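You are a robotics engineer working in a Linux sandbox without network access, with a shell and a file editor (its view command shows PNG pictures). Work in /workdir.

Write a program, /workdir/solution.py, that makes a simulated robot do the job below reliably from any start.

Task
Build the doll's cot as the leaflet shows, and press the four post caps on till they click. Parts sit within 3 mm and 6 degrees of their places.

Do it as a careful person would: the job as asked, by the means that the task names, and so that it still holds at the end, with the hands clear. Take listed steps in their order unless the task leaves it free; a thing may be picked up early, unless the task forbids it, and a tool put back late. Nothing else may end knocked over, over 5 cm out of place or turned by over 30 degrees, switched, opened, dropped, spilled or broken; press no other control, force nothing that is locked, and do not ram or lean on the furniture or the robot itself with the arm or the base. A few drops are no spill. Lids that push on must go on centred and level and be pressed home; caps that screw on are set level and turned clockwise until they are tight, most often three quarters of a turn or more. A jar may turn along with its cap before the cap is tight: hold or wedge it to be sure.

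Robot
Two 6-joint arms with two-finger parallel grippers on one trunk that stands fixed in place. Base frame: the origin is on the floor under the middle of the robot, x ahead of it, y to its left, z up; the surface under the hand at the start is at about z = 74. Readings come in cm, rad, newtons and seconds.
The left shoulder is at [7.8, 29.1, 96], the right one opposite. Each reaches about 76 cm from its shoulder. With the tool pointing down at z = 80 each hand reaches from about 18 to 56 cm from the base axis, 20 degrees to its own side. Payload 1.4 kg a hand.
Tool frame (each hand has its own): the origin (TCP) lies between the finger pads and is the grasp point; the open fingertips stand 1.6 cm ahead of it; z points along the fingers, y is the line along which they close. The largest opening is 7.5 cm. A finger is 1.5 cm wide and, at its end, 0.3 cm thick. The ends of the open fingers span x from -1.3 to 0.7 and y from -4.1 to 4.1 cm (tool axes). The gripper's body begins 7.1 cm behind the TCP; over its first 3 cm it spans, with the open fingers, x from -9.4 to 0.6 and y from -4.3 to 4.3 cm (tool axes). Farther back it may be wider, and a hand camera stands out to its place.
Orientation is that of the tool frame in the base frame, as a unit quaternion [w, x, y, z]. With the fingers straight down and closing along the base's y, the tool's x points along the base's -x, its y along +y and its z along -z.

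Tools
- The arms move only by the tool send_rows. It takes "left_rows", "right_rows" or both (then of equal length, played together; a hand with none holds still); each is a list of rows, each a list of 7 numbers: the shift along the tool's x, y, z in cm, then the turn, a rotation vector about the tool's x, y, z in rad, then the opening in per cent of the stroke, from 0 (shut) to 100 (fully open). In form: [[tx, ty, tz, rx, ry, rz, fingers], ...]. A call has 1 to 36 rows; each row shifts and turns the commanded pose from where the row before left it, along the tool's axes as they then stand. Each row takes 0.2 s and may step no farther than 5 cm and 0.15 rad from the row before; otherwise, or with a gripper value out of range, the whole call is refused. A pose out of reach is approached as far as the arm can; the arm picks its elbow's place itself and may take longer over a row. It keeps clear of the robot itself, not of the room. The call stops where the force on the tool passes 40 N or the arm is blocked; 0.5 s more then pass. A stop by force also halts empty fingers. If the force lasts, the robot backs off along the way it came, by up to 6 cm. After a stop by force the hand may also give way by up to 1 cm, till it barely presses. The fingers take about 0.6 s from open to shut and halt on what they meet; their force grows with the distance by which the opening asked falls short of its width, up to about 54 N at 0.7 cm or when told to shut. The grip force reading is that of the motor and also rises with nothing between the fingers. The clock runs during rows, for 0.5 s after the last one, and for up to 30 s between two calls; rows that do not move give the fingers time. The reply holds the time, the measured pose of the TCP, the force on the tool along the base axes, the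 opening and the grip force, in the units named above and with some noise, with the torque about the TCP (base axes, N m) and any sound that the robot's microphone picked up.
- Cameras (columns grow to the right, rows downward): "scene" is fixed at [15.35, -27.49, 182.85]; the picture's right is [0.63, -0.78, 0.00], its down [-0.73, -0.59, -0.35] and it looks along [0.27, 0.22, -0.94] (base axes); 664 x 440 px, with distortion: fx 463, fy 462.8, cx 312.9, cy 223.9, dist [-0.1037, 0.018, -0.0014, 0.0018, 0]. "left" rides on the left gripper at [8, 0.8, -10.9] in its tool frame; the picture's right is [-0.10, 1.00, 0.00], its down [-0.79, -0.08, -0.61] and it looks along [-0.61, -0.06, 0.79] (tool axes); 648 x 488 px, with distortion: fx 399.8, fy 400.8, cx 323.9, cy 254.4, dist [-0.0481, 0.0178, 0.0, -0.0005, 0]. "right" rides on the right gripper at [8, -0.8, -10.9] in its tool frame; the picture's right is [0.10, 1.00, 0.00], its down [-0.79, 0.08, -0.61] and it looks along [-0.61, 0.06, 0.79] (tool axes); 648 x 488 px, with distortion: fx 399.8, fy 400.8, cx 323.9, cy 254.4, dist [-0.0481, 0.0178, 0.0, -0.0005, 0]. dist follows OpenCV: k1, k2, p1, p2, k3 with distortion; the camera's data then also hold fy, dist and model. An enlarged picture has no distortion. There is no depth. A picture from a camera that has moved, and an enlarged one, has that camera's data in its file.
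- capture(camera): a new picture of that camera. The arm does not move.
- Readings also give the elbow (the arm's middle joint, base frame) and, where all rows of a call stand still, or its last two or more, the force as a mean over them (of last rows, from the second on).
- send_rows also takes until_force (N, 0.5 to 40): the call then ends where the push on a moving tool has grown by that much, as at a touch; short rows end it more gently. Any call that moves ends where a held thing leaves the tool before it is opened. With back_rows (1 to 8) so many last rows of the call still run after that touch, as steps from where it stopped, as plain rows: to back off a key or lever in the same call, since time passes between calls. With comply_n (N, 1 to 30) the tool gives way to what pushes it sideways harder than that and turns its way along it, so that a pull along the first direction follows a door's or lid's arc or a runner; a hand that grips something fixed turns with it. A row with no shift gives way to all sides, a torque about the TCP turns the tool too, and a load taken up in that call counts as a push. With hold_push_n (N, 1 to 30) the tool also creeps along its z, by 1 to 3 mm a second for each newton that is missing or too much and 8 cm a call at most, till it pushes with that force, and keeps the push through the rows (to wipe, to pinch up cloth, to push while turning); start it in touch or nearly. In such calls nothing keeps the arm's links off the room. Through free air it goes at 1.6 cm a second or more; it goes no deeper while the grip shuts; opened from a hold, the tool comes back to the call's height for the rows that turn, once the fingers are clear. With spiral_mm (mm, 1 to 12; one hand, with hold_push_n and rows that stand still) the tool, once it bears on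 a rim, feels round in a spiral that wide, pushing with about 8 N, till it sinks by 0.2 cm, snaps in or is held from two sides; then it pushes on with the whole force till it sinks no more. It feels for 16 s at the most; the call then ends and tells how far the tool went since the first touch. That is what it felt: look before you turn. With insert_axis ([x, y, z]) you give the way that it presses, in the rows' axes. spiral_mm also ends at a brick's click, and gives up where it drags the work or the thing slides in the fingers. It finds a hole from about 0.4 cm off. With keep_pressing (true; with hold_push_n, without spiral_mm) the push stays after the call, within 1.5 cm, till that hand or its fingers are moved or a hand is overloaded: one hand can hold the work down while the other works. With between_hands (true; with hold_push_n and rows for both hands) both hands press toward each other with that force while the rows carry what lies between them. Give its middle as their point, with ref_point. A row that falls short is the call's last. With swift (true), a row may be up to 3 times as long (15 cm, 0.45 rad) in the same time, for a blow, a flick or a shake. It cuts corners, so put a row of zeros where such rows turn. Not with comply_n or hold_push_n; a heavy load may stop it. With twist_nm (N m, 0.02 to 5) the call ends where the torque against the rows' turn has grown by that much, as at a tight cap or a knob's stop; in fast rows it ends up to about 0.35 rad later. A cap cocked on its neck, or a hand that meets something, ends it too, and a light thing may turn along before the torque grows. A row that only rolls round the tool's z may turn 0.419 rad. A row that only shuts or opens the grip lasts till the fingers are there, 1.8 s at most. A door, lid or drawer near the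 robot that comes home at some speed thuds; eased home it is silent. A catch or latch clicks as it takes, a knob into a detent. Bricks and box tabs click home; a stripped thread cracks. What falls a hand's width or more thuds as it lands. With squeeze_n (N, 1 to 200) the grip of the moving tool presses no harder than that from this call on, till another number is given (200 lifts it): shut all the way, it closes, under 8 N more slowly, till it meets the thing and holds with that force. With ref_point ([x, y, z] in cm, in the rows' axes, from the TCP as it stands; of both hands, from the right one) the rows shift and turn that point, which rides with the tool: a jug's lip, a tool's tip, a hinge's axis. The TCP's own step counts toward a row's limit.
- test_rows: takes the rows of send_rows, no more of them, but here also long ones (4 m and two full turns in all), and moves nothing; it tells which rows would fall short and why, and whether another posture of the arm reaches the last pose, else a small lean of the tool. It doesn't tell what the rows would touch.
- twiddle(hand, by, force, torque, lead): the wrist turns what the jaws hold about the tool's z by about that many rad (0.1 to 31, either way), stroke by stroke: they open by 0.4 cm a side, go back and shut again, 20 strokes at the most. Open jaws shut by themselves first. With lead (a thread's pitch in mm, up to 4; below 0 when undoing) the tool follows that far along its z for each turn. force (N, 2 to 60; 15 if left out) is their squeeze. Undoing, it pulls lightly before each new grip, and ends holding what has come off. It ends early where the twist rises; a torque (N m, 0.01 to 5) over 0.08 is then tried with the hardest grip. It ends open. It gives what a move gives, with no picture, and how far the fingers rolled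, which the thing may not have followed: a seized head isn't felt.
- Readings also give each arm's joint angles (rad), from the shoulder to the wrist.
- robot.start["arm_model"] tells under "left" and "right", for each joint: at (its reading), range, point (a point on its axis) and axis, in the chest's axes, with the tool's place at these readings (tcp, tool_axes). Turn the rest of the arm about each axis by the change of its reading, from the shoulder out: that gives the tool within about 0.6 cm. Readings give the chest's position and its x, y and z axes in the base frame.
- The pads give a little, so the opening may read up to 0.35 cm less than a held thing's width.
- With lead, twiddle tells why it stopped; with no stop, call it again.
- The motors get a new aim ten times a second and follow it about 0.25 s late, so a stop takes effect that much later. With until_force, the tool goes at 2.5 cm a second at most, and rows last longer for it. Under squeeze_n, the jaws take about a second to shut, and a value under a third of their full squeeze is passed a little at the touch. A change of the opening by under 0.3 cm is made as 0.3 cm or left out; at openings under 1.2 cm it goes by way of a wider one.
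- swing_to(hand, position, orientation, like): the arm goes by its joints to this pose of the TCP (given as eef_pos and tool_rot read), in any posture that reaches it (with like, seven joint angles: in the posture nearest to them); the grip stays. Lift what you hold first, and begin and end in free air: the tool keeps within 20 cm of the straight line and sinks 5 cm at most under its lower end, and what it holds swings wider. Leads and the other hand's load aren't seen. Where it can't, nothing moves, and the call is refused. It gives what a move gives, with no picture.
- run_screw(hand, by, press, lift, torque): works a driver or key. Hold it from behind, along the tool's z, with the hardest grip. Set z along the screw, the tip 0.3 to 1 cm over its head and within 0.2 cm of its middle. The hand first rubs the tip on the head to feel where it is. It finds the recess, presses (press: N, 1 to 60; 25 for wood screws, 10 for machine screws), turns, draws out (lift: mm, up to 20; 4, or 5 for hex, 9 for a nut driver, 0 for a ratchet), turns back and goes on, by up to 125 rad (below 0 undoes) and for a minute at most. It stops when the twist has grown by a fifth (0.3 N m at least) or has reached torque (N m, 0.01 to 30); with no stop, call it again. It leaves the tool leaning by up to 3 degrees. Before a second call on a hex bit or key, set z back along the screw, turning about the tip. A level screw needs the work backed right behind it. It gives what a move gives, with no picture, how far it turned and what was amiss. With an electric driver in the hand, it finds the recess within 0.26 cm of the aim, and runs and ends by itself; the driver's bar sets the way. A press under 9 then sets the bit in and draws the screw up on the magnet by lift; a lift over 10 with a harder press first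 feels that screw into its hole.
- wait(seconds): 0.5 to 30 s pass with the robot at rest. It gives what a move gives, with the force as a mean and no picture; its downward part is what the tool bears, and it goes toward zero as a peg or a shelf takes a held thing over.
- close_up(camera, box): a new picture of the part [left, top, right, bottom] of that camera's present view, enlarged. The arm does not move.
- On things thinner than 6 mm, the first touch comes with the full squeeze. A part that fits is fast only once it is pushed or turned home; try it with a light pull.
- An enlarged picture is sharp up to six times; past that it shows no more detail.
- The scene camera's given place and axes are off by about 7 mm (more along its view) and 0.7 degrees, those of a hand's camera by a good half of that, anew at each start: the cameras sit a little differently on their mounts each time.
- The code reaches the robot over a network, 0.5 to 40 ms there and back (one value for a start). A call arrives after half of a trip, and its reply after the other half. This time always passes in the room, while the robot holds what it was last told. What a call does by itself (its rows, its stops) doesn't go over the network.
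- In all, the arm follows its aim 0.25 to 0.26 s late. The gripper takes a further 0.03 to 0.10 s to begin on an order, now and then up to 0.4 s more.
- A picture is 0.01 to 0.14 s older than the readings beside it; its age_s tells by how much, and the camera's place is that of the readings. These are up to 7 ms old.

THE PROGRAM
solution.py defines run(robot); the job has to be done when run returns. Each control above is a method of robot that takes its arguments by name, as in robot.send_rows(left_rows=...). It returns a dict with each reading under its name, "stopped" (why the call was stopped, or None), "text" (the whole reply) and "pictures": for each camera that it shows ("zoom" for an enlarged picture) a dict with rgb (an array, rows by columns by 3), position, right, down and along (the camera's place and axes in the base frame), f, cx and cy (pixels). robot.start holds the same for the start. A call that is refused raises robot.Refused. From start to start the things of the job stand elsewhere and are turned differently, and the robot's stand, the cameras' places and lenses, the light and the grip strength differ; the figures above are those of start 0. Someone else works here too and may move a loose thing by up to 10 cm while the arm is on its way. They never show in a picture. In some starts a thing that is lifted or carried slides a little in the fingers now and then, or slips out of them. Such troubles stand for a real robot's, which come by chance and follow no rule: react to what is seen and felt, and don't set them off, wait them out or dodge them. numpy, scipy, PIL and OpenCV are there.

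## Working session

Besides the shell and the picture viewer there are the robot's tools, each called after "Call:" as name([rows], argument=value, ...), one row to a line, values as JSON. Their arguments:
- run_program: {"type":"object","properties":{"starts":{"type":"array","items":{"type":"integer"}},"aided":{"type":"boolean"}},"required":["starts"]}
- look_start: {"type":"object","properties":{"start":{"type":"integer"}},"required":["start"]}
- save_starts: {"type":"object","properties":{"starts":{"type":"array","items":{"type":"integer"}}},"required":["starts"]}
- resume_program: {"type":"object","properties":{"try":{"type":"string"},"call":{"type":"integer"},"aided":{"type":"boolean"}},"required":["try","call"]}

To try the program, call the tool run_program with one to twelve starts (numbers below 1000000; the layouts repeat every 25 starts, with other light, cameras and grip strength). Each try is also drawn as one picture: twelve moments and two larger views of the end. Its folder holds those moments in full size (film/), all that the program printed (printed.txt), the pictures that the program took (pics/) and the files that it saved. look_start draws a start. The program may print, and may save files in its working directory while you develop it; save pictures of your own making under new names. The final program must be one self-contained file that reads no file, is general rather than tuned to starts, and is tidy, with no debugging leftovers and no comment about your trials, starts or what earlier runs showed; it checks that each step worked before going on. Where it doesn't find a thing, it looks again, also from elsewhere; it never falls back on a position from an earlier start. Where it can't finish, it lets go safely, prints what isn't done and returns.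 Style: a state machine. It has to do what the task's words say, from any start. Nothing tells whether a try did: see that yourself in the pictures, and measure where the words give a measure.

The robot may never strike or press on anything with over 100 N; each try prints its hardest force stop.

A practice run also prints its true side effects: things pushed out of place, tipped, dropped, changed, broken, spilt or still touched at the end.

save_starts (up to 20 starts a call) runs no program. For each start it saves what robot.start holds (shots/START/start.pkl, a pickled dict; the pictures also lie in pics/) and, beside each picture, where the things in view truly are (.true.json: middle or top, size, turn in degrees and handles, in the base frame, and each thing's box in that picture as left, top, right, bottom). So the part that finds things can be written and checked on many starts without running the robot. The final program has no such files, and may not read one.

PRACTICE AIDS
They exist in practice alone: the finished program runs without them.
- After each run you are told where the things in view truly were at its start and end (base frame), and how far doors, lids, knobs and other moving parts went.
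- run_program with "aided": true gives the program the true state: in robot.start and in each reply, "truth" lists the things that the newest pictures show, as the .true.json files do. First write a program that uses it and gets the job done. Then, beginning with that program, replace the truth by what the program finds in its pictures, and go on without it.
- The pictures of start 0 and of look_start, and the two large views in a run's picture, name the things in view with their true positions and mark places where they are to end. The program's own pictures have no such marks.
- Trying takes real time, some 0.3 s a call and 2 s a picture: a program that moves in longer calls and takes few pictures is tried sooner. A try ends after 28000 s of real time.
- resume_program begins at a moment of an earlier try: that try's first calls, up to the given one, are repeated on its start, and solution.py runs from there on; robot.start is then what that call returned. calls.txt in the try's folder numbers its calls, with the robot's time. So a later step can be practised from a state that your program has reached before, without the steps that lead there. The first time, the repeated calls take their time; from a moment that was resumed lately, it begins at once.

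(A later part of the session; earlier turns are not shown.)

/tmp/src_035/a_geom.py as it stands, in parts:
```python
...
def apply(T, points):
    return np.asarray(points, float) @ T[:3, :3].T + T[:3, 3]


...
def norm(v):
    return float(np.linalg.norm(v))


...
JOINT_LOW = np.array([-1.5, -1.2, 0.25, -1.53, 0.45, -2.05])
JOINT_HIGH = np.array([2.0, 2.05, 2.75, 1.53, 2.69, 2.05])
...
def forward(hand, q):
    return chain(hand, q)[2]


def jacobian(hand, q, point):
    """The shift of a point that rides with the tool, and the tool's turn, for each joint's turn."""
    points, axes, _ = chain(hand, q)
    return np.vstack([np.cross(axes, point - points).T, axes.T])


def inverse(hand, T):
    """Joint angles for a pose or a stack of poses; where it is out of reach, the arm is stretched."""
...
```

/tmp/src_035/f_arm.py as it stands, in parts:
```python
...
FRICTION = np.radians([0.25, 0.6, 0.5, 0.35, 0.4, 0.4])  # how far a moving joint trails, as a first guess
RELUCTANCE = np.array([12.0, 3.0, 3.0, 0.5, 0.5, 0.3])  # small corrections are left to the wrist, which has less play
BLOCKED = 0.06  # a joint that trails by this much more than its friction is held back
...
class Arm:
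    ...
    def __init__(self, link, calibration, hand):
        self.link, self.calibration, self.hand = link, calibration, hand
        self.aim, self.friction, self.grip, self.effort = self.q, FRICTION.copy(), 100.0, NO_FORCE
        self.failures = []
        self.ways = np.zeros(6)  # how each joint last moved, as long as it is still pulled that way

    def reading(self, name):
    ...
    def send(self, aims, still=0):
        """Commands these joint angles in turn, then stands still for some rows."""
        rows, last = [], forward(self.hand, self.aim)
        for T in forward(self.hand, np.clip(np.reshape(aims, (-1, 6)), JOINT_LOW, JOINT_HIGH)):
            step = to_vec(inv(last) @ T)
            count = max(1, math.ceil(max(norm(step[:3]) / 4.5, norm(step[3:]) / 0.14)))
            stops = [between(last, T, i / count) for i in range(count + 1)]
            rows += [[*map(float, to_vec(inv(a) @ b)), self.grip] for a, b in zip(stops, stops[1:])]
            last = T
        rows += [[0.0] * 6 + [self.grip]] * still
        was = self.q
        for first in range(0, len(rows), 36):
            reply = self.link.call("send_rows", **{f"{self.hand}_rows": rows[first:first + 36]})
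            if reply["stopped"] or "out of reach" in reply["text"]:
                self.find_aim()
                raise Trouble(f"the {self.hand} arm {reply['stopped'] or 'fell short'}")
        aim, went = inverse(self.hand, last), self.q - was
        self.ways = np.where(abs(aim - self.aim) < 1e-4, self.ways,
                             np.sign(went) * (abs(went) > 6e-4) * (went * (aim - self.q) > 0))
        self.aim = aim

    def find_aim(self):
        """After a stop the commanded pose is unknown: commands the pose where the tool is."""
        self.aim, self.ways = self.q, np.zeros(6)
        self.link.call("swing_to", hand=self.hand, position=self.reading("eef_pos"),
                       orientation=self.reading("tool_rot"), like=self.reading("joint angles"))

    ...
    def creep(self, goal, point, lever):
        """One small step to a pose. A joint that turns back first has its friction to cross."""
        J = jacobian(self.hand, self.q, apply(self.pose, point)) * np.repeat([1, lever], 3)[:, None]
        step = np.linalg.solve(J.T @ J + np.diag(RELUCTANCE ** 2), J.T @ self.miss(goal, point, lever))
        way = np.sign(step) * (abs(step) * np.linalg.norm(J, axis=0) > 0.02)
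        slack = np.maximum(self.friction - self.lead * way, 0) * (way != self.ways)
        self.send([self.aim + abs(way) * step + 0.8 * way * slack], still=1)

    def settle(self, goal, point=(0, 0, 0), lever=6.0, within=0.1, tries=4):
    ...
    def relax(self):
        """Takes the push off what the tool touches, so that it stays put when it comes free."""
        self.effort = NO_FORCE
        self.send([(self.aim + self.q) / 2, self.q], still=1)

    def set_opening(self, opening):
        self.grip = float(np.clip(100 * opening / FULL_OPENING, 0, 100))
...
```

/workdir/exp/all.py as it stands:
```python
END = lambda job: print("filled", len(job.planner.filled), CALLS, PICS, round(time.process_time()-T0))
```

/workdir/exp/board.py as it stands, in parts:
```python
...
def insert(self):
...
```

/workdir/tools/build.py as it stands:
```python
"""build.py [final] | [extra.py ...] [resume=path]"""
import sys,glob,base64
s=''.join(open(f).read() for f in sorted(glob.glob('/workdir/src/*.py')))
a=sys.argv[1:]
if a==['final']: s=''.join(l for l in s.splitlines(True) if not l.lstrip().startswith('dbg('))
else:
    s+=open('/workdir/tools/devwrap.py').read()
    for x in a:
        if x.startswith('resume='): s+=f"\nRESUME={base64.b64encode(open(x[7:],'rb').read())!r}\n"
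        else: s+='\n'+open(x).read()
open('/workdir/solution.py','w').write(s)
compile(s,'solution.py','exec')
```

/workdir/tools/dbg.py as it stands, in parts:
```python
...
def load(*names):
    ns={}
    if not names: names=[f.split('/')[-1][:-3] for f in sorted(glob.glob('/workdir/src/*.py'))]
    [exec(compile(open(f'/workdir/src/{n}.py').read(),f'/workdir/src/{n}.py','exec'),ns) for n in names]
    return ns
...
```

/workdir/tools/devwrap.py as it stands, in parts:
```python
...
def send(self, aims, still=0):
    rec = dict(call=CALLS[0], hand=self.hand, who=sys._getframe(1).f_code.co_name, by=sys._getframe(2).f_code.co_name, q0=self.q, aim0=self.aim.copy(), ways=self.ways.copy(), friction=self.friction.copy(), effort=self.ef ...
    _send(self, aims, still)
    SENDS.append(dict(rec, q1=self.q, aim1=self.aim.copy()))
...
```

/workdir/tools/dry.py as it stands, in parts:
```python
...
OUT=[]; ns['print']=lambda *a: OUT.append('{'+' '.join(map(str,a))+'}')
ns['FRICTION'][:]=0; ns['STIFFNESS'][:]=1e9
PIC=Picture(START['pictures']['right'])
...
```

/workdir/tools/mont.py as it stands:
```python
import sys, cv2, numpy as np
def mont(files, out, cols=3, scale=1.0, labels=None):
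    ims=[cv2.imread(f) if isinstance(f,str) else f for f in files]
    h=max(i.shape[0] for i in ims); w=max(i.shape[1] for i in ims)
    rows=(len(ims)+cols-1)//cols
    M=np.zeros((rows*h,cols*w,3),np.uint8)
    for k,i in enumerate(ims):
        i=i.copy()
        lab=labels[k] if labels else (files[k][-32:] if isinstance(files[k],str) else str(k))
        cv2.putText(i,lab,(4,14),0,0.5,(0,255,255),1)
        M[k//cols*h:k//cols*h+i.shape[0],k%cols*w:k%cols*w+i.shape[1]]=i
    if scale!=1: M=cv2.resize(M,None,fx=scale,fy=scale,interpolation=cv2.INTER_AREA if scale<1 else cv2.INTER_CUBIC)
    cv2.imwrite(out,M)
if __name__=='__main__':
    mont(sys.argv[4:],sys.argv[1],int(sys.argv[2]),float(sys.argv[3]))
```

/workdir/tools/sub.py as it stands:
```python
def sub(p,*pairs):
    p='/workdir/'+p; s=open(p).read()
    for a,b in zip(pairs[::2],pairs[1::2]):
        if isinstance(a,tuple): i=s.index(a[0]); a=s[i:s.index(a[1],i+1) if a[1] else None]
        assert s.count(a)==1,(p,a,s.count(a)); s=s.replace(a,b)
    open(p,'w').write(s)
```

```bash
cd /workdir && (SEED=3 N=5 OMP_NUM_THREADS=1 python3 tools/shove.py 21 18 6 10 13 1 5 23 0 3 12 16 8 2 > /tmp/shove_a.txt 2>&1 &) ; cat > /tmp/c2.py <<'EOF'
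import sys,glob; sys.path.insert(0,'/workdir/tools')
from dbg import *
D=np.degrees
ALL=[[] for j in range(6)]; SAME=[[] for j in range(6)]
for d in sorted(glob.glob('runs/035_*')):
    S=pickle.load(open(d+'/sends.pk','rb'))
    for hand in ('right','left'):
        C=[s for s in S if s['hand']==hand]
        W=[[] for j in range(6)]
        for p,s in zip(C,C[1:]):
            if s['who']!='creep' or s['effort'] or p['who'] not in('creep','follow') or s['by'] not in('settle','align'): continue
            da,went,pw=D(s['aim1']-s['aim0']),D(s['q1']-s['q0']),D(p['q1']-p['q0'])
            for j in range(6):
                if abs(pw[j])>0.25 and p['who']=='creep' and abs(da[j])>0.01:
                    if da[j]*pw[j]<0: ALL[j].append((abs(da[j]),went[j]*np.sign(da[j]))); W[j].append(ALL[j][-1])
                    else: SAME[j].append((abs(da[j]),went[j]*np.sign(da[j])))
        print(d[-3:],hand[0],' '.join(f"{np.median([a-w for a,w in W[j]]):5.2f}({len(W[j]):2d})" if W[j] else '   -     ' for j in range(6)))
for j in range(6):
    A,B=np.array(ALL[j]),np.array(SAME[j])
    print(j+1,'rev n',len(A),'daim',np.percentile(A[:,0],[25,50,75]).round(2),'went',np.percentile(A[:,1],[10,25,50,75,90]).round(2),'lost',np.percentile(A[:,0]-A[:,1],[10,25,50,75,90]).round(2))
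    print('  same n',len(B),'daim',np.percentile(B[:,0],[25,50,75]).round(2),'lost',np.percentile(B[:,0]-B[:,1],[10,25,50,75,90]).round(2))
EOF
python3 /tmp/c2.py
```

```text
501 r  0.05( 5)  0.89( 2)  0.46( 3)  0.43(12)  0.40(11)  0.58( 6)
501 l  0.10( 2)  1.17( 2)  0.25( 4)  0.11( 4)  0.30( 5)    -     
503 r  0.16(32)  1.25(46)  0.51(95)  0.34(107)  0.49(112)  0.50(50)
503 l    -       2.25( 1)  0.81( 4)  0.81( 5)    -       0.50( 3)
506 r  0.21(23)  0.90(28)  0.65(34)  0.66(39)  0.49(25)  0.47(22)
506 l    -       1.67( 7)  0.64(11)  0.37(16)  0.51(14)  0.42( 7)
508 r  0.20(15)  1.37(24)  0.63(36)  0.34(59)  0.65(35)  0.43(22)
508 l    -       1.01( 5)  0.30( 9)  0.20( 8)  0.45( 4)  0.41( 1)
510 r  0.28( 8)  0.86(12)  0.87(17)  0.57(27)  0.79(15)  0.42(20)
510 l  0.20( 9)  1.41(34)  0.50(21)  0.51(32)  0.66(28)  0.52(11)
512 r  0.17(11)  1.32(15)  0.50(20)  0.29(37)  0.58(16)  0.22(15)
512 l  0.21(22)  1.37(16)  0.41(25)  0.62(41)  0.59(30)  0.34(22)
513 r  0.28(24)  1.26(21)  0.61(44)  0.51(67)  0.50(54)  0.51(18)
513 l  0.16( 8)  1.13(17)  0.44(17)  0.39(27)  0.62(34)  0.34(14)
516 r  0.18(10)  1.02(25)  0.55(34)  0.58(51)  0.64(48)  0.47(29)
516 l  0.17( 1)  1.16( 5)  0.45(11)  0.39(14)  0.47( 7)  0.46(13)
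518 r  0.23(69)  0.99(75)  0.67(81)  0.56(133)  0.66(129)  0.35(69)
518 l    -       1.44( 5)  0.22( 4)  0.24( 5)  0.34( 4)  0.32( 5)
521 r  0.15( 9)  1.47(14)  0.57(21)  0.57(24)  0.55(18)  0.48( 8)
521 l  0.06( 1)  1.15(13)  0.43(17)  0.55(26)  0.34(18)  0.43(10)
523 r  0.21(35)  1.10(26)  0.58(51)  0.51(67)  0.55(49)  0.50(34)
523 l  0.20( 6)  1.06( 9)  0.51(14)  0.44(19)  0.43(16)  0.48(13)
524 r  0.34(18)  1.18(32)  0.60(65)  0.44(93)  0.52(71)  0.50(55)
524 l  0.09( 2)  1.95( 1)  0.30( 9)  0.57( 9)  0.76( 4)  0.44( 5)
1 rev n 310 daim [0.36 0.44 0.52] went [0.12 0.18 0.23 0.28 0.33] lost [0.07 0.14 0.22 0.29 0.39]
  same n 51 daim [0.06 0.11 0.15] lost [-0.07 -0.    0.04  0.09  0.16]
2 rev n 435 daim [1.01 1.27 1.58] went [-0.02  0.02  0.09  0.14  0.22] lost [0.69 0.92 1.17 1.48 1.68]
  same n 414 daim [0.14 0.29 0.47] lost [-0.24 -0.12 -0.    0.13  0.26]
3 rev n 647 daim [0.48 0.74 1.07] went [-0.08  0.02  0.15  0.44  0.87] lost [0.04 0.31 0.56 0.82 1.03]
  same n 836 daim [0.19 0.45 0.87] lost [-0.45 -0.23  0.01  0.21  0.45]
4 rev n 922 daim [0.64 0.87 1.2 ] went [-0.    0.16  0.38  0.76  1.19] lost [0.05 0.24 0.48 0.69 0.88]
  same n 1064 daim [0.23 0.5  0.9 ] lost [-0.48 -0.23 -0.    0.21  0.45]
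5 rev n 747 daim [0.69 0.84 1.03] went [0.07 0.15 0.27 0.4  0.56] lost [0.29 0.42 0.56 0.72 0.84]
  same n 173 daim [0.09 0.15 0.23] lost [-0.2  -0.04  0.06  0.15  0.22]
6 rev n 452 daim [0.58 0.72 0.85] went [0.07 0.15 0.25 0.38 0.54] lost [0.22 0.34 0.46 0.57 0.68]
  same n 61 daim [0.15 0.21 0.34] lost [-0.28 -0.13  0.01  0.15  0.2 ]
```

```bash
cd /workdir && cat > /tmp/c3.py <<'EOF'
import sys,glob; sys.path.insert(0,'/workdir/tools')
from dbg import *
ns=load(); globals().update(ns)
D=np.degrees; Rr=np.radians
data=[]
for d in sorted(glob.glob('runs/035_*')):
    S=pickle.load(open(d+'/sends.pk','rb'))
    for hand in ('right','left'):
        C=[s for s in S if s['hand']==hand]
        for s in C:
            if s['who']=='creep':
                J=jacobian(hand,s['q0'],apply(forward(hand,s['q0']),(0,0,1))); s['J']=J[:3]
        data.append(C)
def ev(H,mix=0.0,verbose=False):
    H=Rr(H); cur=[];new=[];JE=[]
    for C in data:
        play=np.zeros(6); prev=None
        for s in C:
            a=s['aim0']; went=s['q1']-s['q0']; pred=np.zeros(6); 
            for b in (s['last'] if s['n'] else []):
                p=play+(b-a)/H; play=np.clip(p,-1,1); pred+=(p-play)*H; a=b
            if s['who']=='relax': play=np.zeros(6)
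            if s['who']=='creep' and not s['effort'] and s['by'] in('settle','align'):
                da=s['aim1']-s['aim0']; way=np.sign(da)*(abs(da)>1e-5); lead=s['aim0']-s['q0']
                step=da-0.8*way*np.maximum(s['friction']-lead*way,0)*(way!=s['ways'])
                cur.append((*(s['J']@(went-step)),prev=='creep')); new.append((*(s['J']@(went-pred)),prev=='creep')); JE.append(went-pred)
            if s['n']: prev=s['who']
    cur,new=np.array(cur),np.array(new)
    if verbose:
      for name,A in (('cur',cur),('new',new)):
        for f in (0,1):
            B=A[A[:,3]==f]
            print(name,'after creep' if f else 'first',len(B),'xy',np.percentile(np.linalg.norm(B[:,:2],axis=1),[50,75,90]).round(3),'z',np.percentile(abs(B[:,2]),[50,75,90]).round(3))
    return np.linalg.norm(new[:,:3],axis=1).clip(0,.5).mean()
H=np.array([.105,.6,.28,.24,.28,.23]); print(ev(H,verbose=True))
for it in range(2):
  for j in range(6):
    r=[(ev(np.where(np.arange(6)==j,H*k,H)),k) for k in (.7,.85,1,1.15,1.35)]; H[j]*=min(r)[1]
print(H,ev(H,verbose=True))
EOF
python3 /tmp/c3.py
```

```text
cur first 667 xy [0.144 0.242 0.348] z [0.145 0.277 0.429]
cur after creep 3108 xy [0.12  0.193 0.282] z [0.109 0.21  0.347]
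new first 667 xy [0.12  0.202 0.291] z [0.113 0.233 0.348]
new after creep 3108 xy [0.101 0.158 0.235] z [0.101 0.194 0.32 ]
0.19881524651029406
cur first 667 xy [0.144 0.242 0.348] z [0.145 0.277 0.429]
cur after creep 3108 xy [0.12  0.193 0.282] z [0.109 0.21  0.347]
new first 667 xy [0.104 0.164 0.221] z [0.091 0.17  0.271]
new after creep 3108 xy [0.094 0.144 0.206] z [0.079 0.154 0.249]
[0.121 0.81  0.435 0.24  0.28  0.23 ] 0.17000614351487733
```

```bash
cd /workdir && cat > /tmp/e.py <<'EOF'
import sys; sys.path.insert(0,'tools')
from sub import sub
sub('src/f_arm.py',
"RELUCTANCE = ", "DEAD_BAND = np.radians([0.115, 0.7, 0.36, 0.24, 0.28, 0.23])  # half the way an aim turns back before its joint does\nRELUCTANCE = ",
"        self.ways = np.zeros(6)  # how each joint last moved, as long as it is still pulled that way\n",
"        self.play = np.zeros(6)  # where each aim lies in its dead band, from -1 to 1\n",
'''        rows, last = [], forward(self.hand, self.aim)
        for T in forward(self.hand, np.clip(np.reshape(aims, (-1, 6)), JOINT_LOW, JOINT_HIGH)):
''','''        aims = np.clip(np.reshape(aims, (-1, 6)), JOINT_LOW, JOINT_HIGH)
        rows, last = [], forward(self.hand, self.aim)
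        for T in forward(self.hand, aims):
''',
"        was = self.q\n","",
("        aim, went = inverse(self.hand, last), self.q - was","\n    def find_aim"),
'''        for aim in aims:
            self.aim, self.play = aim, np.clip(self.play + (aim - self.aim) / DEAD_BAND, -1, 1)
''',
"self.aim, self.ways = self.q, np.zeros(6)","self.aim, self.play = self.q, np.zeros(6)",
'''        slack = np.maximum(self.friction - self.lead * way, 0) * (way != self.ways)
        self.send([self.aim + abs(way) * step + 0.8 * way * slack], still=1)
''','''        self.send([self.aim + abs(way) * (step + (way - self.play) * DEAD_BAND)], still=1)
''',
"A joint that turns back first has its friction to cross.","A joint that turns back first has its dead band to cross.",
'''        self.send([(self.aim + self.q) / 2, self.q], still=1)
''','''        self.send([(self.aim + self.q) / 2, self.q], still=1)
        self.play = np.zeros(6)
''')
sub('tools/devwrap.py',"ways=self.ways.copy()","play=self.play.copy()")
EOF
python3 /tmp/e.py; sed -n 78,100p src/f_arm.py; grep -n "def inverse" -A28 src/a_geom.py; grep -n "ways" src/*.py; cat /tmp/shove_a.txt
```

```text
    def pose_at(self, q):
        return self.calibration.tool(self.hand, q)

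    def solve(self, T):
        return self.calibration.solve(self.hand, T)

    def strain(self, q, force, point):
        """How far the aim has to lie beyond the joints for a point of the tool to exert a force."""
        return jacobian(self.hand, q, apply(forward(self.hand, q), point))[:3].T @ force / STIFFNESS

    @property
    def lead(self):
        return self.aim - self.q - self.strain(self.q, *self.effort)

    def send(self, aims, still=0):
        """Commands these joint angles in turn, then stands still for some rows."""
        aims = np.clip(np.reshape(aims, (-1, 6)), JOINT_LOW, JOINT_HIGH)
        rows, last = [], forward(self.hand, self.aim)
        for T in forward(self.hand, aims):
            step = to_vec(inv(last) @ T)
            count = max(1, math.ceil(max(norm(step[:3]) / 4.5, norm(step[3:]) / 0.14)))
            stops = [between(last, T, i / count) for i in range(count + 1)]
165:def inverse(hand, T):
166-    """Joint angles for a pose or a stack of poses; where it is out of reach, the arm is stretched."""
167-    s = SIDE[hand]
168-    R = T[..., :3, :3]
169-    w = T[..., :3, 3] + R @ WRIST_IN_TOOL - shoulder(hand)
170-    az = np.arctan2(w[..., 1], w[..., 0])
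171-    c, n = np.cos(az)[..., None], np.sin(az)[..., None]
172-    M = R * [-1, 1, -1]
173-    m0, m1 = c * M[..., 0, :] + n * M[..., 1, :], c * M[..., 1, :] - n * M[..., 0, :]
174-    lean = np.arctan2(m0[..., 2], M[..., 2, 2])
175-    sway = -np.arcsin(np.clip(m1[..., 2], -1, 1))
176-    roll = np.arctan2(m1[..., 0], m1[..., 1])
177-    dx = np.hypot(w[..., 0], w[..., 1]) - 2 + WRIST_DROP * np.sin(lean)
178-    dz = w[..., 2] + WRIST_DROP * np.cos(lean)
179-    span = np.hypot(dx, dz)
180-    bend = np.arccos(np.clip((span ** 2 - UPPER_ARM ** 2 - FOREARM ** 2) / (2 * UPPER_ARM * FOREARM), -1, 1))
181-    q1 = np.arctan2(dx, dz) - np.arctan2(FOREARM * np.sin(bend), UPPER_ARM + FOREARM * np.cos(bend))
182-    q2 = bend + FOREARM_KINK
183-    return np.stack([s * az, q1, q2, lean + math.pi - q1 - q2, math.pi / 2 - s * sway, -s * roll], -1)
184-
185-
186-def room(q):
187-    """How far a posture is from the arm's limits, in about cm."""
188-    span = np.sqrt(UPPER_ARM ** 2 + FOREARM ** 2 + 2 * UPPER_ARM * FOREARM * np.cos(q[..., 2] - FOREARM_KINK))
189-    return np.minimum(15 * np.minimum(q - JOINT_LOW, JOINT_HIGH - q).min(-1), UPPER_ARM + FOREARM - span)
src/h_route.py:3:# ---------------------------------------------------------------- ways through the room
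src/h_route.py:48:    ways, poses = [0 * back, 4 * inward, 10 * inward, 18 * inward, 5 * back, 12 * back], []
src/h_route.py:50:        ways += [np.array([ahead, 0, 0]) for ahead in (5, 11)]
src/h_route.py:51:    for height, way in itertools.product((0, 2.5, 5, 9, 14, 19), ways):
src/i_plan.py:35:    """The ways to hold a kind of thing: poses[shape, turn] is the tool's pose in the thing's axes.
src/j_planner.py:77:        """After a setback, other ways than the best ones get a chance."""
src/m_job.py:159:        """Comes straight down to just above a pose; sideways errors are put right before the fingertips can drag."""
src/m_job.py:371:        """Dips one end of a slat or board into its guide, then sways the other end down into the guide opposite."""
```

```bash
cd /workdir && sed -i "s/^ns\['FRICTION'\]\[:\]=0;/ns['FRICTION'][:]=0; ns['DEAD_BAND'][:]=1e-9;/" tools/dry.py && python3 tools/build.py exp/all.py && awk 'length>120 && !/^ *dbg\(/' src/*.py; OMP_NUM_THREADS=1 python3 tools/dry.py 17; cat /tmp/shove_a.txt
```

```text
17: t t t d d e e e e e e e e l l <frame carry 77> <frame enter 78> p p p p {The cot is built.} [3319, 519] 15s
21 0: slat [ 54. -56.] gap 1.4 n0 [frame 2][DRAG  rail 7][ rail 10]tttddeeeeeeeellpppp (26s)
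```

```bash
cd /workdir && pkill -f shove.py; cp -r src /tmp/src_036; (SEED=3 N=6 OMP_NUM_THREADS=1 nice -n 19 python3 tools/shove.py 21 18 6 10 13 1 5 23 0 3 12 16 8 2 > /tmp/shove_a.txt 2>&1 &) ; (SEED=4 N=6 OMP_NUM_THREADS=1 nice -n 19 python3 tools/shove.py 4 7 9 11 14 15 17 19 20 22 21 18 13 10 6 > /tmp/shove_b.txt 2>&1 &); (sleep 240; top -b -n 1 | head -15 > /tmp/top.txt) > /dev/null 2>&1 &
```

```text
(no output)
```

Call:
run_program(starts=[525,527,529,530,532,534,536,539,540,544,545,547])

```text
start 525: the program ran to its end; ended at 1940 s after 1425 calls; force stops 0; side effects: none; picture: runs/036_start525/film.png
truly, at the start (base frame, cm): cot frame middle [44.6, -11.2, 82.0], turned -93.0 degrees; bed slat middle [55.6, -32.3, 74.5], turned -122.0 degrees; bed slat middle [30.4, -31.4, 74.5], turned -132.0 degrees; bed slat middle [70.0, -45.5, 74.5], turned -161.0 degrees; headboard middle [57.3, 23.2, 80.2], turned -55.0 degrees; footboard middle [61.7, 17.0, 78.7], turned -55.0 degrees; cot spindle middle [33.5, 26.5, 80.6], turned 166.0 degrees; cot spindle middle [32.4, 22.2, 80.6], turned 166.0 degrees; cot spindle middle [31.3, 17.8, 80.6], turned 166.0 degrees; cot spindle middle [30.2, 13.4, 80.6], turned 166.0 degrees; cot spindle middle [38.3, 25.3, 80.6], turned 166.0 degrees; cot spindle middle [37.2, 20.9, 80.6], turned 166.0 degrees; cot spindle middle [36.2, 16.6, 80.6], turned 166.0 degrees; cot spindle middle [35.1, 12.2, 80.6], turned 166.0 degrees; top rail middle [38.2, -39.8, 74.7], turned -90.0 degrees; top rail middle [43.4, -44.5, 74.7], turned -96.0 degrees
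truly, at the end (base frame, cm): cot frame middle [43.2, -5.5, 82.0], turned -105.0 degrees; bed slat middle [41.3, -12.0, 78.3], turned -105.0 degrees; bed slat middle [43.0, -5.5, 78.3], turned -105.0 degrees; bed slat middle [45.0, 1.1, 78.3], turned -105.0 degrees; headboard middle [40.0, -16.9, 84.4], turned -105.0 degrees; footboard middle [46.2, 6.0, 82.9], turned -105.0 degrees; cot spindle middle [51.1, -0.5, 83.2], turned -128.0 degrees; cot spindle middle [37.6, -1.6, 83.2], turned 98.0 degrees; cot spindle middle [48.7, -9.4, 83.2], turned 165.0 degrees; cot spindle middle [47.5, -13.8, 83.2], turned -174.0 degrees; cot spindle middle [36.4, -6.0, 83.2], turned 29.0 degrees; cot spindle middle [38.7, 2.9, 83.2], turned 97.0 degrees; cot spindle middle [35.2, -10.4, 83.2], turned 51.0 degrees; cot spindle middle [49.9, -4.9, 83.2], turned 120.0 degrees; top rail middle [49.3, -7.1, 88.2], turned 75.0 degrees; top rail middle [37.0, -3.8, 88.2], turned 75.0 degrees
Setback: the hand is held up at the post cap.
Setback: the top rail does not go in.
Setback: the top rail does not go in.
The cot is built.
filled 19 [1425] [277] 133

start 527: the program ran to its end; ended at 1649 s after 1170 calls; force stops 0; side effects: none; picture: runs/036_start527/film.png
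truly, at the start (base frame, cm): cot frame middle [52.9, -7.0, 82.0], turned -97.0 degrees; bed slat middle [54.6, -55.9, 74.5], turned 116.0 degrees; bed slat middle [56.2, -40.1, 74.5], turned -92.0 degrees; bed slat middle [62.3, -33.3, 74.5], turned 101.0 degrees; headboard middle [60.0, 26.1, 80.2], turned -92.0 degrees; footboard middle [59.8, 18.5, 78.7], turned -92.0 degrees; cot spindle middle [39.9, 26.7, 80.6], turned -168.0 degrees; cot spindle middle [40.9, 22.3, 80.6], turned -168.0 degrees; cot spindle middle [41.8, 17.9, 80.6], turned -168.0 degrees; cot spindle middle [42.8, 13.5, 80.6], turned -168.0 degrees; cot spindle middle [44.8, 27.8, 80.6], turned -168.0 degrees; cot spindle middle [45.8, 23.4, 80.6], turned -168.0 degrees; cot spindle middle [46.7, 19.0, 80.6], turned -168.0 degrees; cot spindle middle [47.7, 14.6, 80.6], turned -168.0 degrees; top rail middle [39.0, -34.3, 74.7], turned -97.0 degrees; top rail middle [73.2, -45.8, 74.7], turned 177.0 degrees
truly, at the end (base frame, cm): cot frame middle [43.7, -6.5, 82.0], turned -91.0 degrees; bed slat middle [43.6, -6.5, 78.3], turned 89.0 degrees; bed slat middle [43.5, -13.3, 78.3], turned -90.0 degrees; bed slat middle [43.9, 0.3, 78.3], turned 89.0 degrees; headboard middle [43.6, -18.4, 84.4], turned -91.0 degrees; footboard middle [43.9, 5.4, 82.9], turned -91.0 degrees; cot spindle middle [50.1, -8.9, 83.2], turned -114.0 degrees; cot spindle middle [37.3, -4.1, 83.2], turned 135.0 degrees; cot spindle middle [37.4, 0.5, 83.2], turned -179.0 degrees; cot spindle middle [50.0, -13.5, 83.2], turned 112.0 degrees; cot spindle middle [37.3, -8.7, 83.2], turned 135.0 degrees; cot spindle middle [50.2, 0.3, 83.2], turned -91.0 degrees; cot spindle middle [50.1, -4.3, 83.2], turned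 179.0 degrees; cot spindle middle [37.2, -13.3, 83.2], turned 156.0 degrees; top rail middle [50.1, -6.6, 88.2], turned -91.0 degrees; top rail middle [37.3, -6.4, 88.2], turned -91.0 degrees
Setback: the spindle does not go in.
Setback: the frame is out of sight.
The cot is built.
filled 19 [1170] [232] 132

start 529: the program ran to its end; ended at 1491 s after 1062 calls; force stops 0; side effects: none; picture: runs/036_start529/film.png
truly, at the start (base frame, cm): cot frame middle [42.9, -4.9, 82.0], turned -94.0 degrees; bed slat middle [58.6, 1.7, 74.5], turned -50.0 degrees; bed slat middle [65.8, -32.9, 74.5], turned -82.0 degrees; bed slat middle [44.9, -46.4, 74.5], turned 7.0 degrees; headboard middle [56.8, 24.6, 80.2], turned -81.0 degrees; footboard middle [58.0, 17.0, 78.7], turned -81.0 degrees; cot spindle middle [38.7, 31.8, 80.6], turned 176.0 degrees; cot spindle middle [38.4, 27.4, 80.6], turned 176.0 degrees; cot spindle middle [38.1, 22.9, 80.6], turned 176.0 degrees; cot spindle middle [37.8, 18.4, 80.6], turned 176.0 degrees; cot spindle middle [43.7, 31.5, 80.6], turned 176.0 degrees; cot spindle middle [43.4, 27.0, 80.6], turned 176.0 degrees; cot spindle middle [43.1, 22.5, 80.6], turned 176.0 degrees; cot spindle middle [42.7, 18.0, 80.6], turned 176.0 degrees; top rail middle [35.1, -51.2, 74.7], turned 106.0 degrees; top rail middle [27.7, -22.8, 74.7], turned -95.0 degrees
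truly, at the end (base frame, cm): cot frame middle [42.7, -5.0, 82.0], turned -94.0 degrees; bed slat middle [42.3, -11.8, 78.3], turned -93.0 degrees; bed slat middle [42.6, -4.9, 78.3], turned -94.0 degrees; bed slat middle [43.1, 1.8, 78.3], turned 87.0 degrees; headboard middle [43.5, 6.9, 84.4], turned -94.0 degrees; footboard middle [42.0, -16.8, 82.9], turned -94.0 degrees; cot spindle middle [36.7, 2.3, 83.2], turned 69.0 degrees; cot spindle middle [36.4, -2.3, 83.2], turned 154.0 degrees; cot spindle middle [49.2, -3.1, 83.2], turned -93.0 degrees; cot spindle middle [48.7, -12.3, 83.2], turned 132.0 degrees; cot spindle middle [36.2, -6.9, 83.2], turned 109.0 degrees; cot spindle middle [49.5, 1.5, 83.2], turned 177.0 degrees; cot spindle middle [48.9, -7.7, 83.2], turned -138.0 degrees; cot spindle middle [35.9, -11.5, 83.2], turned 110.0 degrees; top rail middle [49.1, -5.3, 88.2], turned -93.0 degrees; top rail middle [36.3, -4.6, 88.2], turned -94.0 degrees
The cot is built.
filled 19 [1062] [210] 110

start 530: the program ran to its end; ended at 1670 s after 1294 calls; force stops 0; side effects: none; picture: runs/036_start530/film.png
truly, at the start (base frame, cm): cot frame middle [37.0, -24.7, 82.0], turned -102.0 degrees; bed slat middle [47.3, -46.3, 74.5], turned 63.0 degrees; bed slat middle [58.4, -42.3, 74.5], turned -162.0 degrees; bed slat middle [63.5, -59.7, 74.5], turned 18.0 degrees; headboard middle [50.1, 6.1, 80.2], turned -86.0 degrees; footboard middle [50.7, -1.5, 78.7], turned -86.0 degrees; cot spindle middle [34.6, 16.6, 80.6], turned 180.0 degrees; cot spindle middle [34.6, 12.1, 80.6], turned 180.0 degrees; cot spindle middle [34.6, 7.6, 80.6], turned 180.0 degrees; cot spindle middle [34.6, 3.1, 80.6], turned 180.0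 degrees; cot spindle middle [39.6, 16.6, 80.6], turned 180.0 degrees; cot spindle middle [39.6, 12.1, 80.6], turned 180.0 degrees; cot spindle middle [39.6, 7.6, 80.6], turned 180.0 degrees; cot spindle middle [39.6, 3.1, 80.6], turned 180.0 degrees; top rail middle [29.7, -56.5, 74.7], turned -96.0 degrees; top rail middle [41.0, -65.4, 74.7], turned 71.0 degrees
truly, at the end (base frame, cm): cot frame middle [37.0, -24.9, 82.0], turned -103.0 degrees; bed slat middle [37.0, -24.9, 78.3], turned 77.0 degrees; bed slat middle [35.6, -31.5, 78.3], turned -103.0 degrees; bed slat middle [38.4, -18.2, 78.3], turned 77.0 degrees; headboard middle [39.6, -13.3, 84.4], turned -103.0 degrees; footboard middle [34.4, -36.5, 82.9], turned -103.0 degrees; cot spindle middle [30.2, -25.7, 83.2], turned -170.0 degrees; cot spindle middle [43.7, -24.0, 83.2], turned 77.0 degrees; cot spindle middle [41.7, -33.0, 83.2], turned 100.0 degrees; cot spindle middle [29.2, -30.2, 83.2], turned 55.0 degrees; cot spindle middle [32.2, -16.7, 83.2], turned 77.0 degrees; cot spindle middle [42.7, -28.5, 83.2], turned 167.0 degrees; cot spindle middle [44.7, -19.5, 83.2], turned 77.0 degrees; cot spindle middle [31.2, -21.2, 83.2], turned -169.0 degrees; top rail middle [30.7, -23.5, 88.2], turned 77.0 degrees; top rail middle [43.2, -26.3, 88.2], turned -103.0 degrees
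Setback: the slat does not go in.
The cot is built.
filled 19 [1294] [294] 103

start 532: the program ran to its end; ended at 1638 s after 1170 calls; force stops 0; side effects: none; picture: runs/036_start532/film.png
truly, at the start (base frame, cm): cot frame middle [38.5, -9.7, 82.0], turned -94.0 degrees; bed slat middle [58.4, -7.5, 74.5], turned 168.0 degrees; bed slat middle [56.9, -35.8, 74.5], turned 170.0 degrees; bed slat middle [53.0, -50.9, 74.5], turned -176.0 degrees; headboard middle [53.5, 18.1, 80.2], turned -99.0 degrees; footboard middle [52.3, 10.6, 78.7], turned -99.0 degrees; cot spindle middle [31.6, 33.2, 80.6], turned 168.0 degrees; cot spindle middle [30.7, 28.8, 80.6], turned 168.0 degrees; cot spindle middle [29.8, 24.4, 80.6], turned 168.0 degrees; cot spindle middle [28.8, 20.0, 80.6], turned 168.0 degrees; cot spindle middle [36.5, 32.2, 80.6], turned 168.0 degrees; cot spindle middle [35.6, 27.8, 80.6], turned 168.0 degrees; cot spindle middle [34.6, 23.4, 80.6], turned 168.0 degrees; cot spindle middle [33.7, 19.0, 80.6], turned 168.0 degrees; top rail middle [35.7, -44.7, 74.7], turned 81.0 degrees; top rail middle [24.7, -30.7, 74.7], turned 85.0 degrees
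truly, at the end (base frame, cm): cot frame middle [38.6, -9.8, 82.0], turned -93.0 degrees; bed slat middle [39.1, -3.0, 78.3], turned 86.0 degrees; bed slat middle [38.7, -9.8, 78.3], turned -94.0 degrees; bed slat middle [38.1, -16.6, 78.3], turned -93.0 degrees; headboard middle [39.4, 2.1, 84.4], turned -94.0 degrees; footboard middle [37.9, -21.6, 82.9], turned 87.0 degrees; cot spindle middle [45.4, -3.3, 83.2], turned 19.0 degrees; cot spindle middle [45.1, -7.8, 83.2], turned -116.0 degrees; cot spindle middle [44.9, -12.4, 83.2], turned 154.0 degrees; cot spindle middle [44.6, -17.1, 83.2], turned 109.0 degrees; cot spindle middle [31.8, -16.3, 83.2], turned 42.0 degrees; cot spindle middle [32.4, -7.1, 83.2], turned 87.0 degrees; cot spindle middle [32.6, -2.5, 83.2], turned 65.0 degrees; cot spindle middle [32.1, -11.7, 83.2], turned 132.0 degrees; top rail middle [32.2, -9.4, 88.2], turned -94.0 degrees; top rail middle [45.0, -10.2, 88.2], turned 87.0 degrees
Setback: the hand is held up at the footboard.
Setback: the top rail does not go in.
The cot is built.
filled 19 [1170] [243] 103

start 534: the program ran to its end; ended at 1593 s after 1155 calls; force stops 0; side effects: none; picture: runs/036_start534/film.png
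truly, at the start (base frame, cm): cot frame middle [43.0, -3.6, 82.0], turned -82.0 degrees; bed slat middle [48.6, -28.9, 74.5], turned 90.0 degrees; bed slat middle [54.5, -39.6, 74.5], turned -18.0 degrees; bed slat middle [62.4, -51.3, 74.5], turned -90.0 degrees; headboard middle [62.3, 26.8, 80.2], turned -124.0 degrees; footboard middle [58.1, 20.5, 78.7], turned -124.0 degrees; cot spindle middle [31.0, 36.2, 80.6], turned -161.0 degrees; cot spindle middle [32.4, 31.9, 80.6], turned -161.0 degrees; cot spindle middle [33.9, 27.7, 80.6], turned -161.0 degrees; cot spindle middle [35.3, 23.4, 80.6], turned -161.0 degrees; cot spindle middle [35.7, 37.8, 80.6], turned -161.0 degrees; cot spindle middle [37.2, 33.5, 80.6], turned -161.0 degrees; cot spindle middle [38.6, 29.3, 80.6], turned -161.0 degrees; cot spindle middle [40.1, 25.0, 80.6], turned -161.0 degrees; top rail middle [38.0, -34.5, 74.7], turned -90.0 degrees; top rail middle [28.7, -22.7, 74.7], turned -92.0 degrees
truly, at the end (base frame, cm): cot frame middle [41.1, 6.7, 82.0], turned -75.0 degrees; bed slat middle [39.3, 13.2, 78.3], turned 105.0 degrees; bed slat middle [42.9, 0.2, 78.3], turned -75.0 degrees; bed slat middle [41.0, 6.7, 78.3], turned -75.0 degrees; headboard middle [44.2, -4.8, 84.4], turned -75.0 degrees; footboard middle [38.0, 18.2, 82.9], turned -75.0 degrees; cot spindle middle [47.9, 6.1, 83.2], turned -97.0 degrees; cot spindle middle [45.5, 15.0, 83.2], turned -165.0 degrees; cot spindle middle [49.1, 1.7, 83.2], turned -142.0 degrees; cot spindle middle [46.7, 10.5, 83.2], turned -120.0 degrees; top rail middle [34.9, 5.1, 88.2], turned 105.0 degrees; top rail middle [47.3, 8.4, 88.2], turned -75.0 degrees; post cap middle [44.2, 19.8, 90.1], turned 169.0 degrees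; post cap middle [38.0, -6.5, 90.1], turned 8.0 degrees; post cap middle [31.8, 16.5, 90.1], turned 60.0 degrees; post cap middle [50.4, -3.1, 90.1], turned 107.0 degrees
Setback: the right arm stopped in row 12 (right hand): the arm was blocked; the commanded pose is now the measured one.
The cot is built.
filled 19 [1155] [223] 123

start 536: the program ran to its end; ended at 1462 s after 1005 calls; force stops 0; side effects: none; picture: runs/036_start536/film.png
truly, at the start (base frame, cm): cot frame middle [48.1, -11.5, 82.0], turned -166.0 degrees; bed slat middle [60.0, -29.0, 74.5], turned -33.0 degrees; bed slat middle [62.7, -44.9, 74.5], turned -62.0 degrees; bed slat middle [52.3, -61.8, 74.5], turned 37.0 degrees; headboard middle [58.0, 18.1, 80.2], turned -92.0 degrees; footboard middle [57.7, 10.5, 78.7], turned -92.0 degrees; cot spindle middle [35.8, 24.0, 80.6], turned -169.0 degrees; cot spindle middle [36.7, 19.6, 80.6], turned -169.0 degrees; cot spindle middle [37.6, 15.2, 80.6], turned -169.0 degrees; cot spindle middle [38.5, 10.8, 80.6], turned -169.0 degrees; cot spindle middle [40.7, 25.0, 80.6], turned -169.0 degrees; cot spindle middle [41.6, 20.6, 80.6], turned -169.0 degrees; cot spindle middle [42.5, 16.2, 80.6], turned -169.0 degrees; cot spindle middle [43.4, 11.8, 80.6], turned -169.0 degrees; top rail middle [36.5, -47.7, 74.7], turned -97.0 degrees; top rail middle [43.7, -47.6, 74.7], turned -84.0 degrees
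truly, at the end (base frame, cm): cot frame middle [42.5, -11.1, 82.0], turned -119.0 degrees; bed slat middle [45.8, -5.3, 78.3], turned -119.0 degrees; bed slat middle [42.5, -11.2, 78.3], turned -119.0 degrees; bed slat middle [39.3, -17.1, 78.3], turned 61.0 degrees; headboard middle [36.8, -21.5, 84.4], turned -119.0 degrees; footboard middle [48.2, -0.7, 82.9], turned -119.0 degrees; cot spindle middle [38.0, -6.0, 83.2], turned 106.0 degrees; cot spindle middle [51.5, -8.2, 83.2], turned -142.0 degrees; cot spindle middle [44.8, -20.2, 83.2], turned -141.0 degrees; cot spindle middle [49.2, -12.2, 83.2], turned 106.0 degrees; cot spindle middle [33.6, -14.0, 83.2], turned -164.0 degrees; cot spindle middle [35.8, -10.0, 83.2], turned 174.0 degrees; cot spindle middle [40.2, -2.0, 83.2], turned -140.0 degrees; cot spindle middle [47.0, -16.2, 83.2], turned -142.0 degrees; top rail middle [36.9, -8.0, 88.2], turned 61.0 degrees; top rail middle [48.1, -14.2, 88.2], turned 61.0 degrees
The cot is built.
filled 19 [1005] [208] 115

start 539: the program ran to its end; ended at 1479 s after 983 calls; force stops 0; side effects: none; picture: runs/036_start539/film.png
truly, at the start (base frame, cm): cot frame middle [53.6, -6.2, 82.0], turned 3.0 degrees; bed slat middle [46.5, -27.6, 74.5], turned 2.0 degrees; bed slat middle [65.4, -36.7, 74.5], turned -89.0 degrees; bed slat middle [53.5, -44.3, 74.5], turned -117.0 degrees; headboard middle [58.1, 26.3, 80.2], turned -119.0 degrees; footboard middle [54.4, 19.7, 78.7], turned -119.0 degrees; cot spindle middle [35.2, 36.1, 80.6], turned 175.0 degrees; cot spindle middle [34.8, 31.6, 80.6], turned 175.0 degrees; cot spindle middle [34.5, 27.2, 80.6], turned 175.0 degrees; cot spindle middle [34.1, 22.7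, 80.6], turned 175.0 degrees; cot spindle middle [40.2, 35.7, 80.6], turned 175.0 degrees; cot spindle middle [39.8, 31.2, 80.6], turned 175.0 degrees; cot spindle middle [39.4, 26.7, 80.6], turned 175.0 degrees; cot spindle middle [39.1, 22.2, 80.6], turned 175.0 degrees; top rail middle [41.5, -35.0, 74.7], turned -90.0 degrees; top rail middle [48.9, -55.3, 74.7], turned -5.0 degrees
truly, at the end (base frame, cm): cot frame middle [40.6, 1.2, 82.0], turned 90.0 degrees; bed slat middle [40.5, 1.3, 78.3], turned -90.0 degrees; bed slat middle [40.6, -5.5, 78.3], turned -90.0 degrees; bed slat middle [40.6, 8.0, 78.3], turned -90.0 degrees; headboard middle [40.5, -10.6, 84.4], turned -90.0 degrees; footboard middle [40.6, 13.1, 82.9], turned -90.0 degrees; cot spindle middle [46.9, -1.1, 83.2], turned 23.0 degrees; cot spindle middle [34.1, -1.0, 83.2], turned 157.0 degrees; cot spindle middle [46.9, -5.7, 83.2], turned 112.0 degrees; cot spindle middle [47.0, 3.5, 83.2], turned 113.0 degrees; cot spindle middle [47.0, 8.1, 83.2], turned 23.0 degrees; cot spindle middle [34.1, 3.6, 83.2], turned 90.0 degrees; cot spindle middle [34.1, -5.6, 83.2], turned 90.0 degrees; top rail middle [34.2, 1.3, 88.2], turned 90.0 degrees; top rail middle [47.0, 1.2, 88.2], turned 90.0 degrees; post cap middle [47.0, 13.1, 90.1], turned -62.0 degrees
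The cot is built.
filled 19 [983] [207] 105

start 540: the program ran to its end; ended at 1354 s after 947 calls; force stops 0; side effects: none; picture: runs/036_start540/film.png
truly, at the start (base frame, cm): cot frame middle [46.1, -3.0, 82.0], turned 8.0 degrees; bed slat middle [43.1, -29.5, 74.5], turned -83.0 degrees; bed slat middle [55.6, -35.8, 74.5], turned -109.0 degrees; bed slat middle [43.7, -41.5, 74.5], turned 14.0 degrees; headboard middle [56.3, 21.0, 80.2], turned -119.0 degrees; footboard middle [52.6, 14.3, 78.7], turned -119.0 degrees; cot spindle middle [33.1, 26.6, 80.6], turned 177.0 degrees; cot spindle middle [32.8, 22.1, 80.6], turned 177.0 degrees; cot spindle middle [32.6, 17.6, 80.6], turned 177.0 degrees; cot spindle middle [32.3, 13.1, 80.6], turned 177.0 degrees; cot spindle middle [38.1, 26.3, 80.6], turned 177.0 degrees; cot spindle middle [37.8, 21.8, 80.6], turned 177.0 degrees; cot spindle middle [37.6, 17.3, 80.6], turned 177.0 degrees; cot spindle middle [37.3, 12.8, 80.6], turned 177.0 degrees; top rail middle [34.0, -40.1, 74.7], turned -91.0 degrees; top rail middle [28.9, -42.5, 74.7], turned -91.0 degrees
truly, at the end (base frame, cm): cot frame middle [36.9, -3.6, 82.0], turned 15.0 degrees; bed slat middle [36.9, -3.6, 78.3], turned 15.0 degrees; bed slat middle [43.5, -2.0, 78.3], turned 15.0 degrees; bed slat middle [30.4, -5.5, 78.3], turned -165.0 degrees; headboard middle [48.4, -0.5, 84.4], turned -165.0 degrees; footboard middle [25.5, -6.7, 82.9], turned -165.0 degrees; cot spindle middle [28.6, 0.8, 83.2], turned 105.0 degrees; cot spindle middle [36.4, -10.4, 83.2], turned -165.0 degrees; cot spindle middle [45.3, -8.0, 83.2], turned 105.0 degrees; cot spindle middle [40.8, -9.2, 83.2], turned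 128.0 degrees; cot spindle middle [37.5, 3.2, 83.2], turned 60.0 degrees; cot spindle middle [33.1, 1.9, 83.2], turned 38.0 degrees; cot spindle middle [31.9, -11.6, 83.2], turned 104.0 degrees; cot spindle middle [42.0, 4.3, 83.2], turned 150.0 degrees; top rail middle [35.3, 2.5, 88.2], turned 15.0 degrees; top rail middle [38.6, -9.8, 88.2], turned 15.0 degrees
The cot is built.
filled 19 [947] [199] 101

start 544: the program ran to its end; ended at 1471 s after 1024 calls; force stops 0; side effects: none; picture: runs/036_start544/film.png
truly, at the start (base frame, cm): cot frame middle [41.3, -18.4, 82.0], turned 0.0 degrees; bed slat middle [45.5, -34.3, 74.5], turned -52.0 degrees; bed slat middle [39.3, -65.0, 74.5], turned -22.0 degrees; bed slat middle [49.9, -46.9, 74.5], turned -79.0 degrees; headboard middle [51.4, 19.0, 80.2], turned -86.0 degrees; footboard middle [51.9, 11.5, 78.7], turned -86.0 degrees; cot spindle middle [33.5, 24.5, 80.6], turned 165.0 degrees; cot spindle middle [32.4, 20.2, 80.6], turned 165.0 degrees; cot spindle middle [31.2, 15.8, 80.6], turned 165.0 degrees; cot spindle middle [30.0, 11.5, 80.6], turned 165.0 degrees; cot spindle middle [38.3, 23.2, 80.6], turned 165.0 degrees; cot spindle middle [37.2, 18.9, 80.6], turned 165.0 degrees; cot spindle middle [36.0, 14.5, 80.6], turned 165.0 degrees; cot spindle middle [34.9, 10.2, 80.6], turned 165.0 degrees; top rail middle [31.5, -48.8, 74.7], turned -91.0 degrees; top rail middle [36.1, -43.4, 74.7], turned -87.0 degrees
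truly, at the end (base frame, cm): cot frame middle [40.2, -10.4, 82.0], turned 45.0 degrees; bed slat middle [40.1, -10.3, 78.3], turned -135.0 degrees; bed slat middle [35.3, -15.2, 78.3], turned 45.0 degrees; bed slat middle [44.9, -5.6, 78.3], turned -135.0 degrees; headboard middle [48.5, -2.0, 84.4], turned -135.0 degrees; footboard middle [31.8, -18.9, 82.9], turned -135.0 degrees; cot spindle middle [40.4, -1.0, 83.2], turned 45.0 degrees; top rail middle [35.6, -5.9, 88.2], turned 45.0 degrees; top rail middle [44.7, -14.9, 88.2], turned 45.0 degrees; post cap middle [44.0, 2.5, 90.1], turned 101.0 degrees; post cap middle [27.2, -14.4, 90.1], turned 6.0 degrees; post cap middle [36.3, -23.4, 90.1], turned 91.0 degrees; post cap middle [53.1, -6.5, 90.1], turned 33.0 degrees; kit box lid flap middle [38.5, 58.7, 74.1], turned to 0.0 degrees (shut 90.0, open 0.0); drilled block middle [34.0, 17.4, 75.2], turned -105.0 degrees; kit box right lid wing middle [26.7, 70.7, 74.1], turned to 0.0 degrees (shut 90.0, open 0.0)
truly, parts that move: kit box lid flap turns from 90 (shut) to 0 (open) degrees: 0 at the start, 0 to 0 on the way, 0 at the end; kit box right lid wing turns from 90 (shut) to 0 (open) degrees: 0 at the start, 0 to 0 on the way, 0 at the end
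The cot is built.
filled 19 [1024] [206] 110

start 545: the program ran to its end; ended at 1468 s after 1005 calls; force stops 0; side effects: none; picture: runs/036_start545/film.png
truly, at the start (base frame, cm): cot frame middle [49.4, -20.0, 82.0], turned -38.0 degrees; bed slat middle [64.9, -38.5, 74.5], turned -100.0 degrees; bed slat middle [57.0, -50.2, 74.5], turned 74.0 degrees; bed slat middle [63.4, -62.2, 74.5], turned -92.0 degrees; headboard middle [60.2, 12.7, 80.2], turned -96.0 degrees; footboard middle [59.5, 5.1, 78.7], turned -96.0 degrees; cot spindle middle [41.3, 21.3, 80.6], turned -171.0 degrees; cot spindle middle [41.9, 16.9, 80.6], turned -171.0 degrees; cot spindle middle [42.6, 12.4, 80.6], turned -171.0 degrees; cot spindle middle [43.3, 8.0, 80.6], turned -171.0 degrees; cot spindle middle [46.2, 22.1, 80.6], turned -171.0 degrees; cot spindle middle [46.9, 17.6, 80.6], turned -171.0 degrees; cot spindle middle [47.5, 13.2, 80.6], turned -171.0 degrees; cot spindle middle [48.2, 8.7, 80.6], turned -171.0 degrees; top rail middle [45.2, -51.2, 74.7], turned -102.0 degrees; top rail middle [33.7, -59.0, 74.7], turned -94.0 degrees
truly, at the end (base frame, cm): cot frame middle [44.8, -16.6, 82.0], turned -15.0 degrees; bed slat middle [51.3, -18.4, 78.3], turned -15.0 degrees; bed slat middle [38.1, -14.9, 78.3], turned 165.0 degrees; bed slat middle [44.7, -16.6, 78.3], turned -15.0 degrees; headboard middle [33.3, -13.5, 84.4], turned 165.0 degrees; footboard middle [56.3, -19.6, 82.9], turned -15.0 degrees; cot spindle middle [48.7, -11.0, 83.2], turned -150.0 degrees; cot spindle middle [45.4, -23.3, 83.2], turned -149.0 degrees; cot spindle middle [40.9, -22.2, 83.2], turned 143.0 degrees; cot spindle middle [49.8,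 -24.5, 83.2], turned 98.0 degrees; cot spindle middle [44.2, -9.8, 83.2], turned -150.0 degrees; cot spindle middle [39.7, -8.6, 83.2], turned -104.0 degrees; cot spindle middle [36.5, -21.0, 83.2], turned -153.0 degrees; cot spindle middle [53.1, -12.1, 83.2], turned -172.0 degrees; top rail middle [46.4, -10.4, 88.2], turned -15.0 degrees; top rail middle [43.2, -22.8, 88.2], turned -15.0 degrees
The cot is built.
filled 19 [1005] [202] 130

start 547: the program ran to its end; ended at 1370 s after 977 calls; force stops 0; side effects: none; picture: runs/036_start547/film.png
truly, at the start (base frame, cm): cot frame middle [41.5, -24.5, 82.0], turned -90.0 degrees; bed slat middle [53.9, -41.3, 74.5], turned -7.0 degrees; bed slat middle [60.5, -59.3, 74.5], turned -140.0 degrees; bed slat middle [46.7, -70.2, 74.5], turned -178.0 degrees; headboard middle [50.8, 9.9, 80.2], turned -92.0 degrees; footboard middle [50.6, 2.3, 78.7], turned -92.0 degrees; cot spindle middle [34.7, 7.5, 80.6], turned 173.0 degrees; cot spindle middle [34.1, 3.0, 80.6], turned 173.0 degrees; cot spindle middle [33.6, -1.4, 80.6], turned 173.0 degrees; cot spindle middle [33.1, -5.9, 80.6], turned 173.0 degrees; cot spindle middle [39.6, 6.9, 80.6], turned 173.0 degrees; cot spindle middle [39.1, 2.5, 80.6], turned 173.0 degrees; cot spindle middle [38.6, -2.0, 80.6], turned 173.0 degrees; cot spindle middle [38.1, -6.5, 80.6], turned 173.0 degrees; top rail middle [30.3, -57.3, 74.7], turned -89.0 degrees; top rail middle [39.1, -54.9, 74.7], turned 93.0 degrees
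truly, at the end (base frame, cm): cot frame middle [41.5, -24.5, 82.0], turned -90.0 degrees; bed slat middle [41.4, -24.5, 78.3], turned 90.0 degrees; bed slat middle [41.5, -17.7, 78.3], turned -90.0 degrees; bed slat middle [41.6, -31.3, 78.3], turned -89.0 degrees; headboard middle [41.4, -12.5, 84.4], turned -90.0 degrees; footboard middle [41.5, -36.3, 82.9], turned -90.0 degrees; cot spindle middle [47.9, -22.1, 83.2], turned 113.0 degrees; cot spindle middle [35.0, -22.2, 83.2], turned 158.0 degrees; cot spindle middle [47.9, -31.3, 83.2], turned 91.0 degrees; cot spindle middle [35.1, -26.8, 83.2], turned 46.0 degrees; cot spindle middle [47.8, -17.5, 83.2], turned 90.0 degrees; cot spindle middle [35.0, -17.6, 83.2], turned -157.0 degrees; cot spindle middle [47.9, -26.7, 83.2], turned 45.0 degrees; cot spindle middle [35.1, -31.4, 83.2], turned 135.0 degrees; top rail middle [35.1, -24.5, 88.2], turned 90.0 degrees; top rail middle [47.9, -24.4, 88.2], turned 90.0 degrees
The cot is built.
filled 19 [977] [197] 85
```

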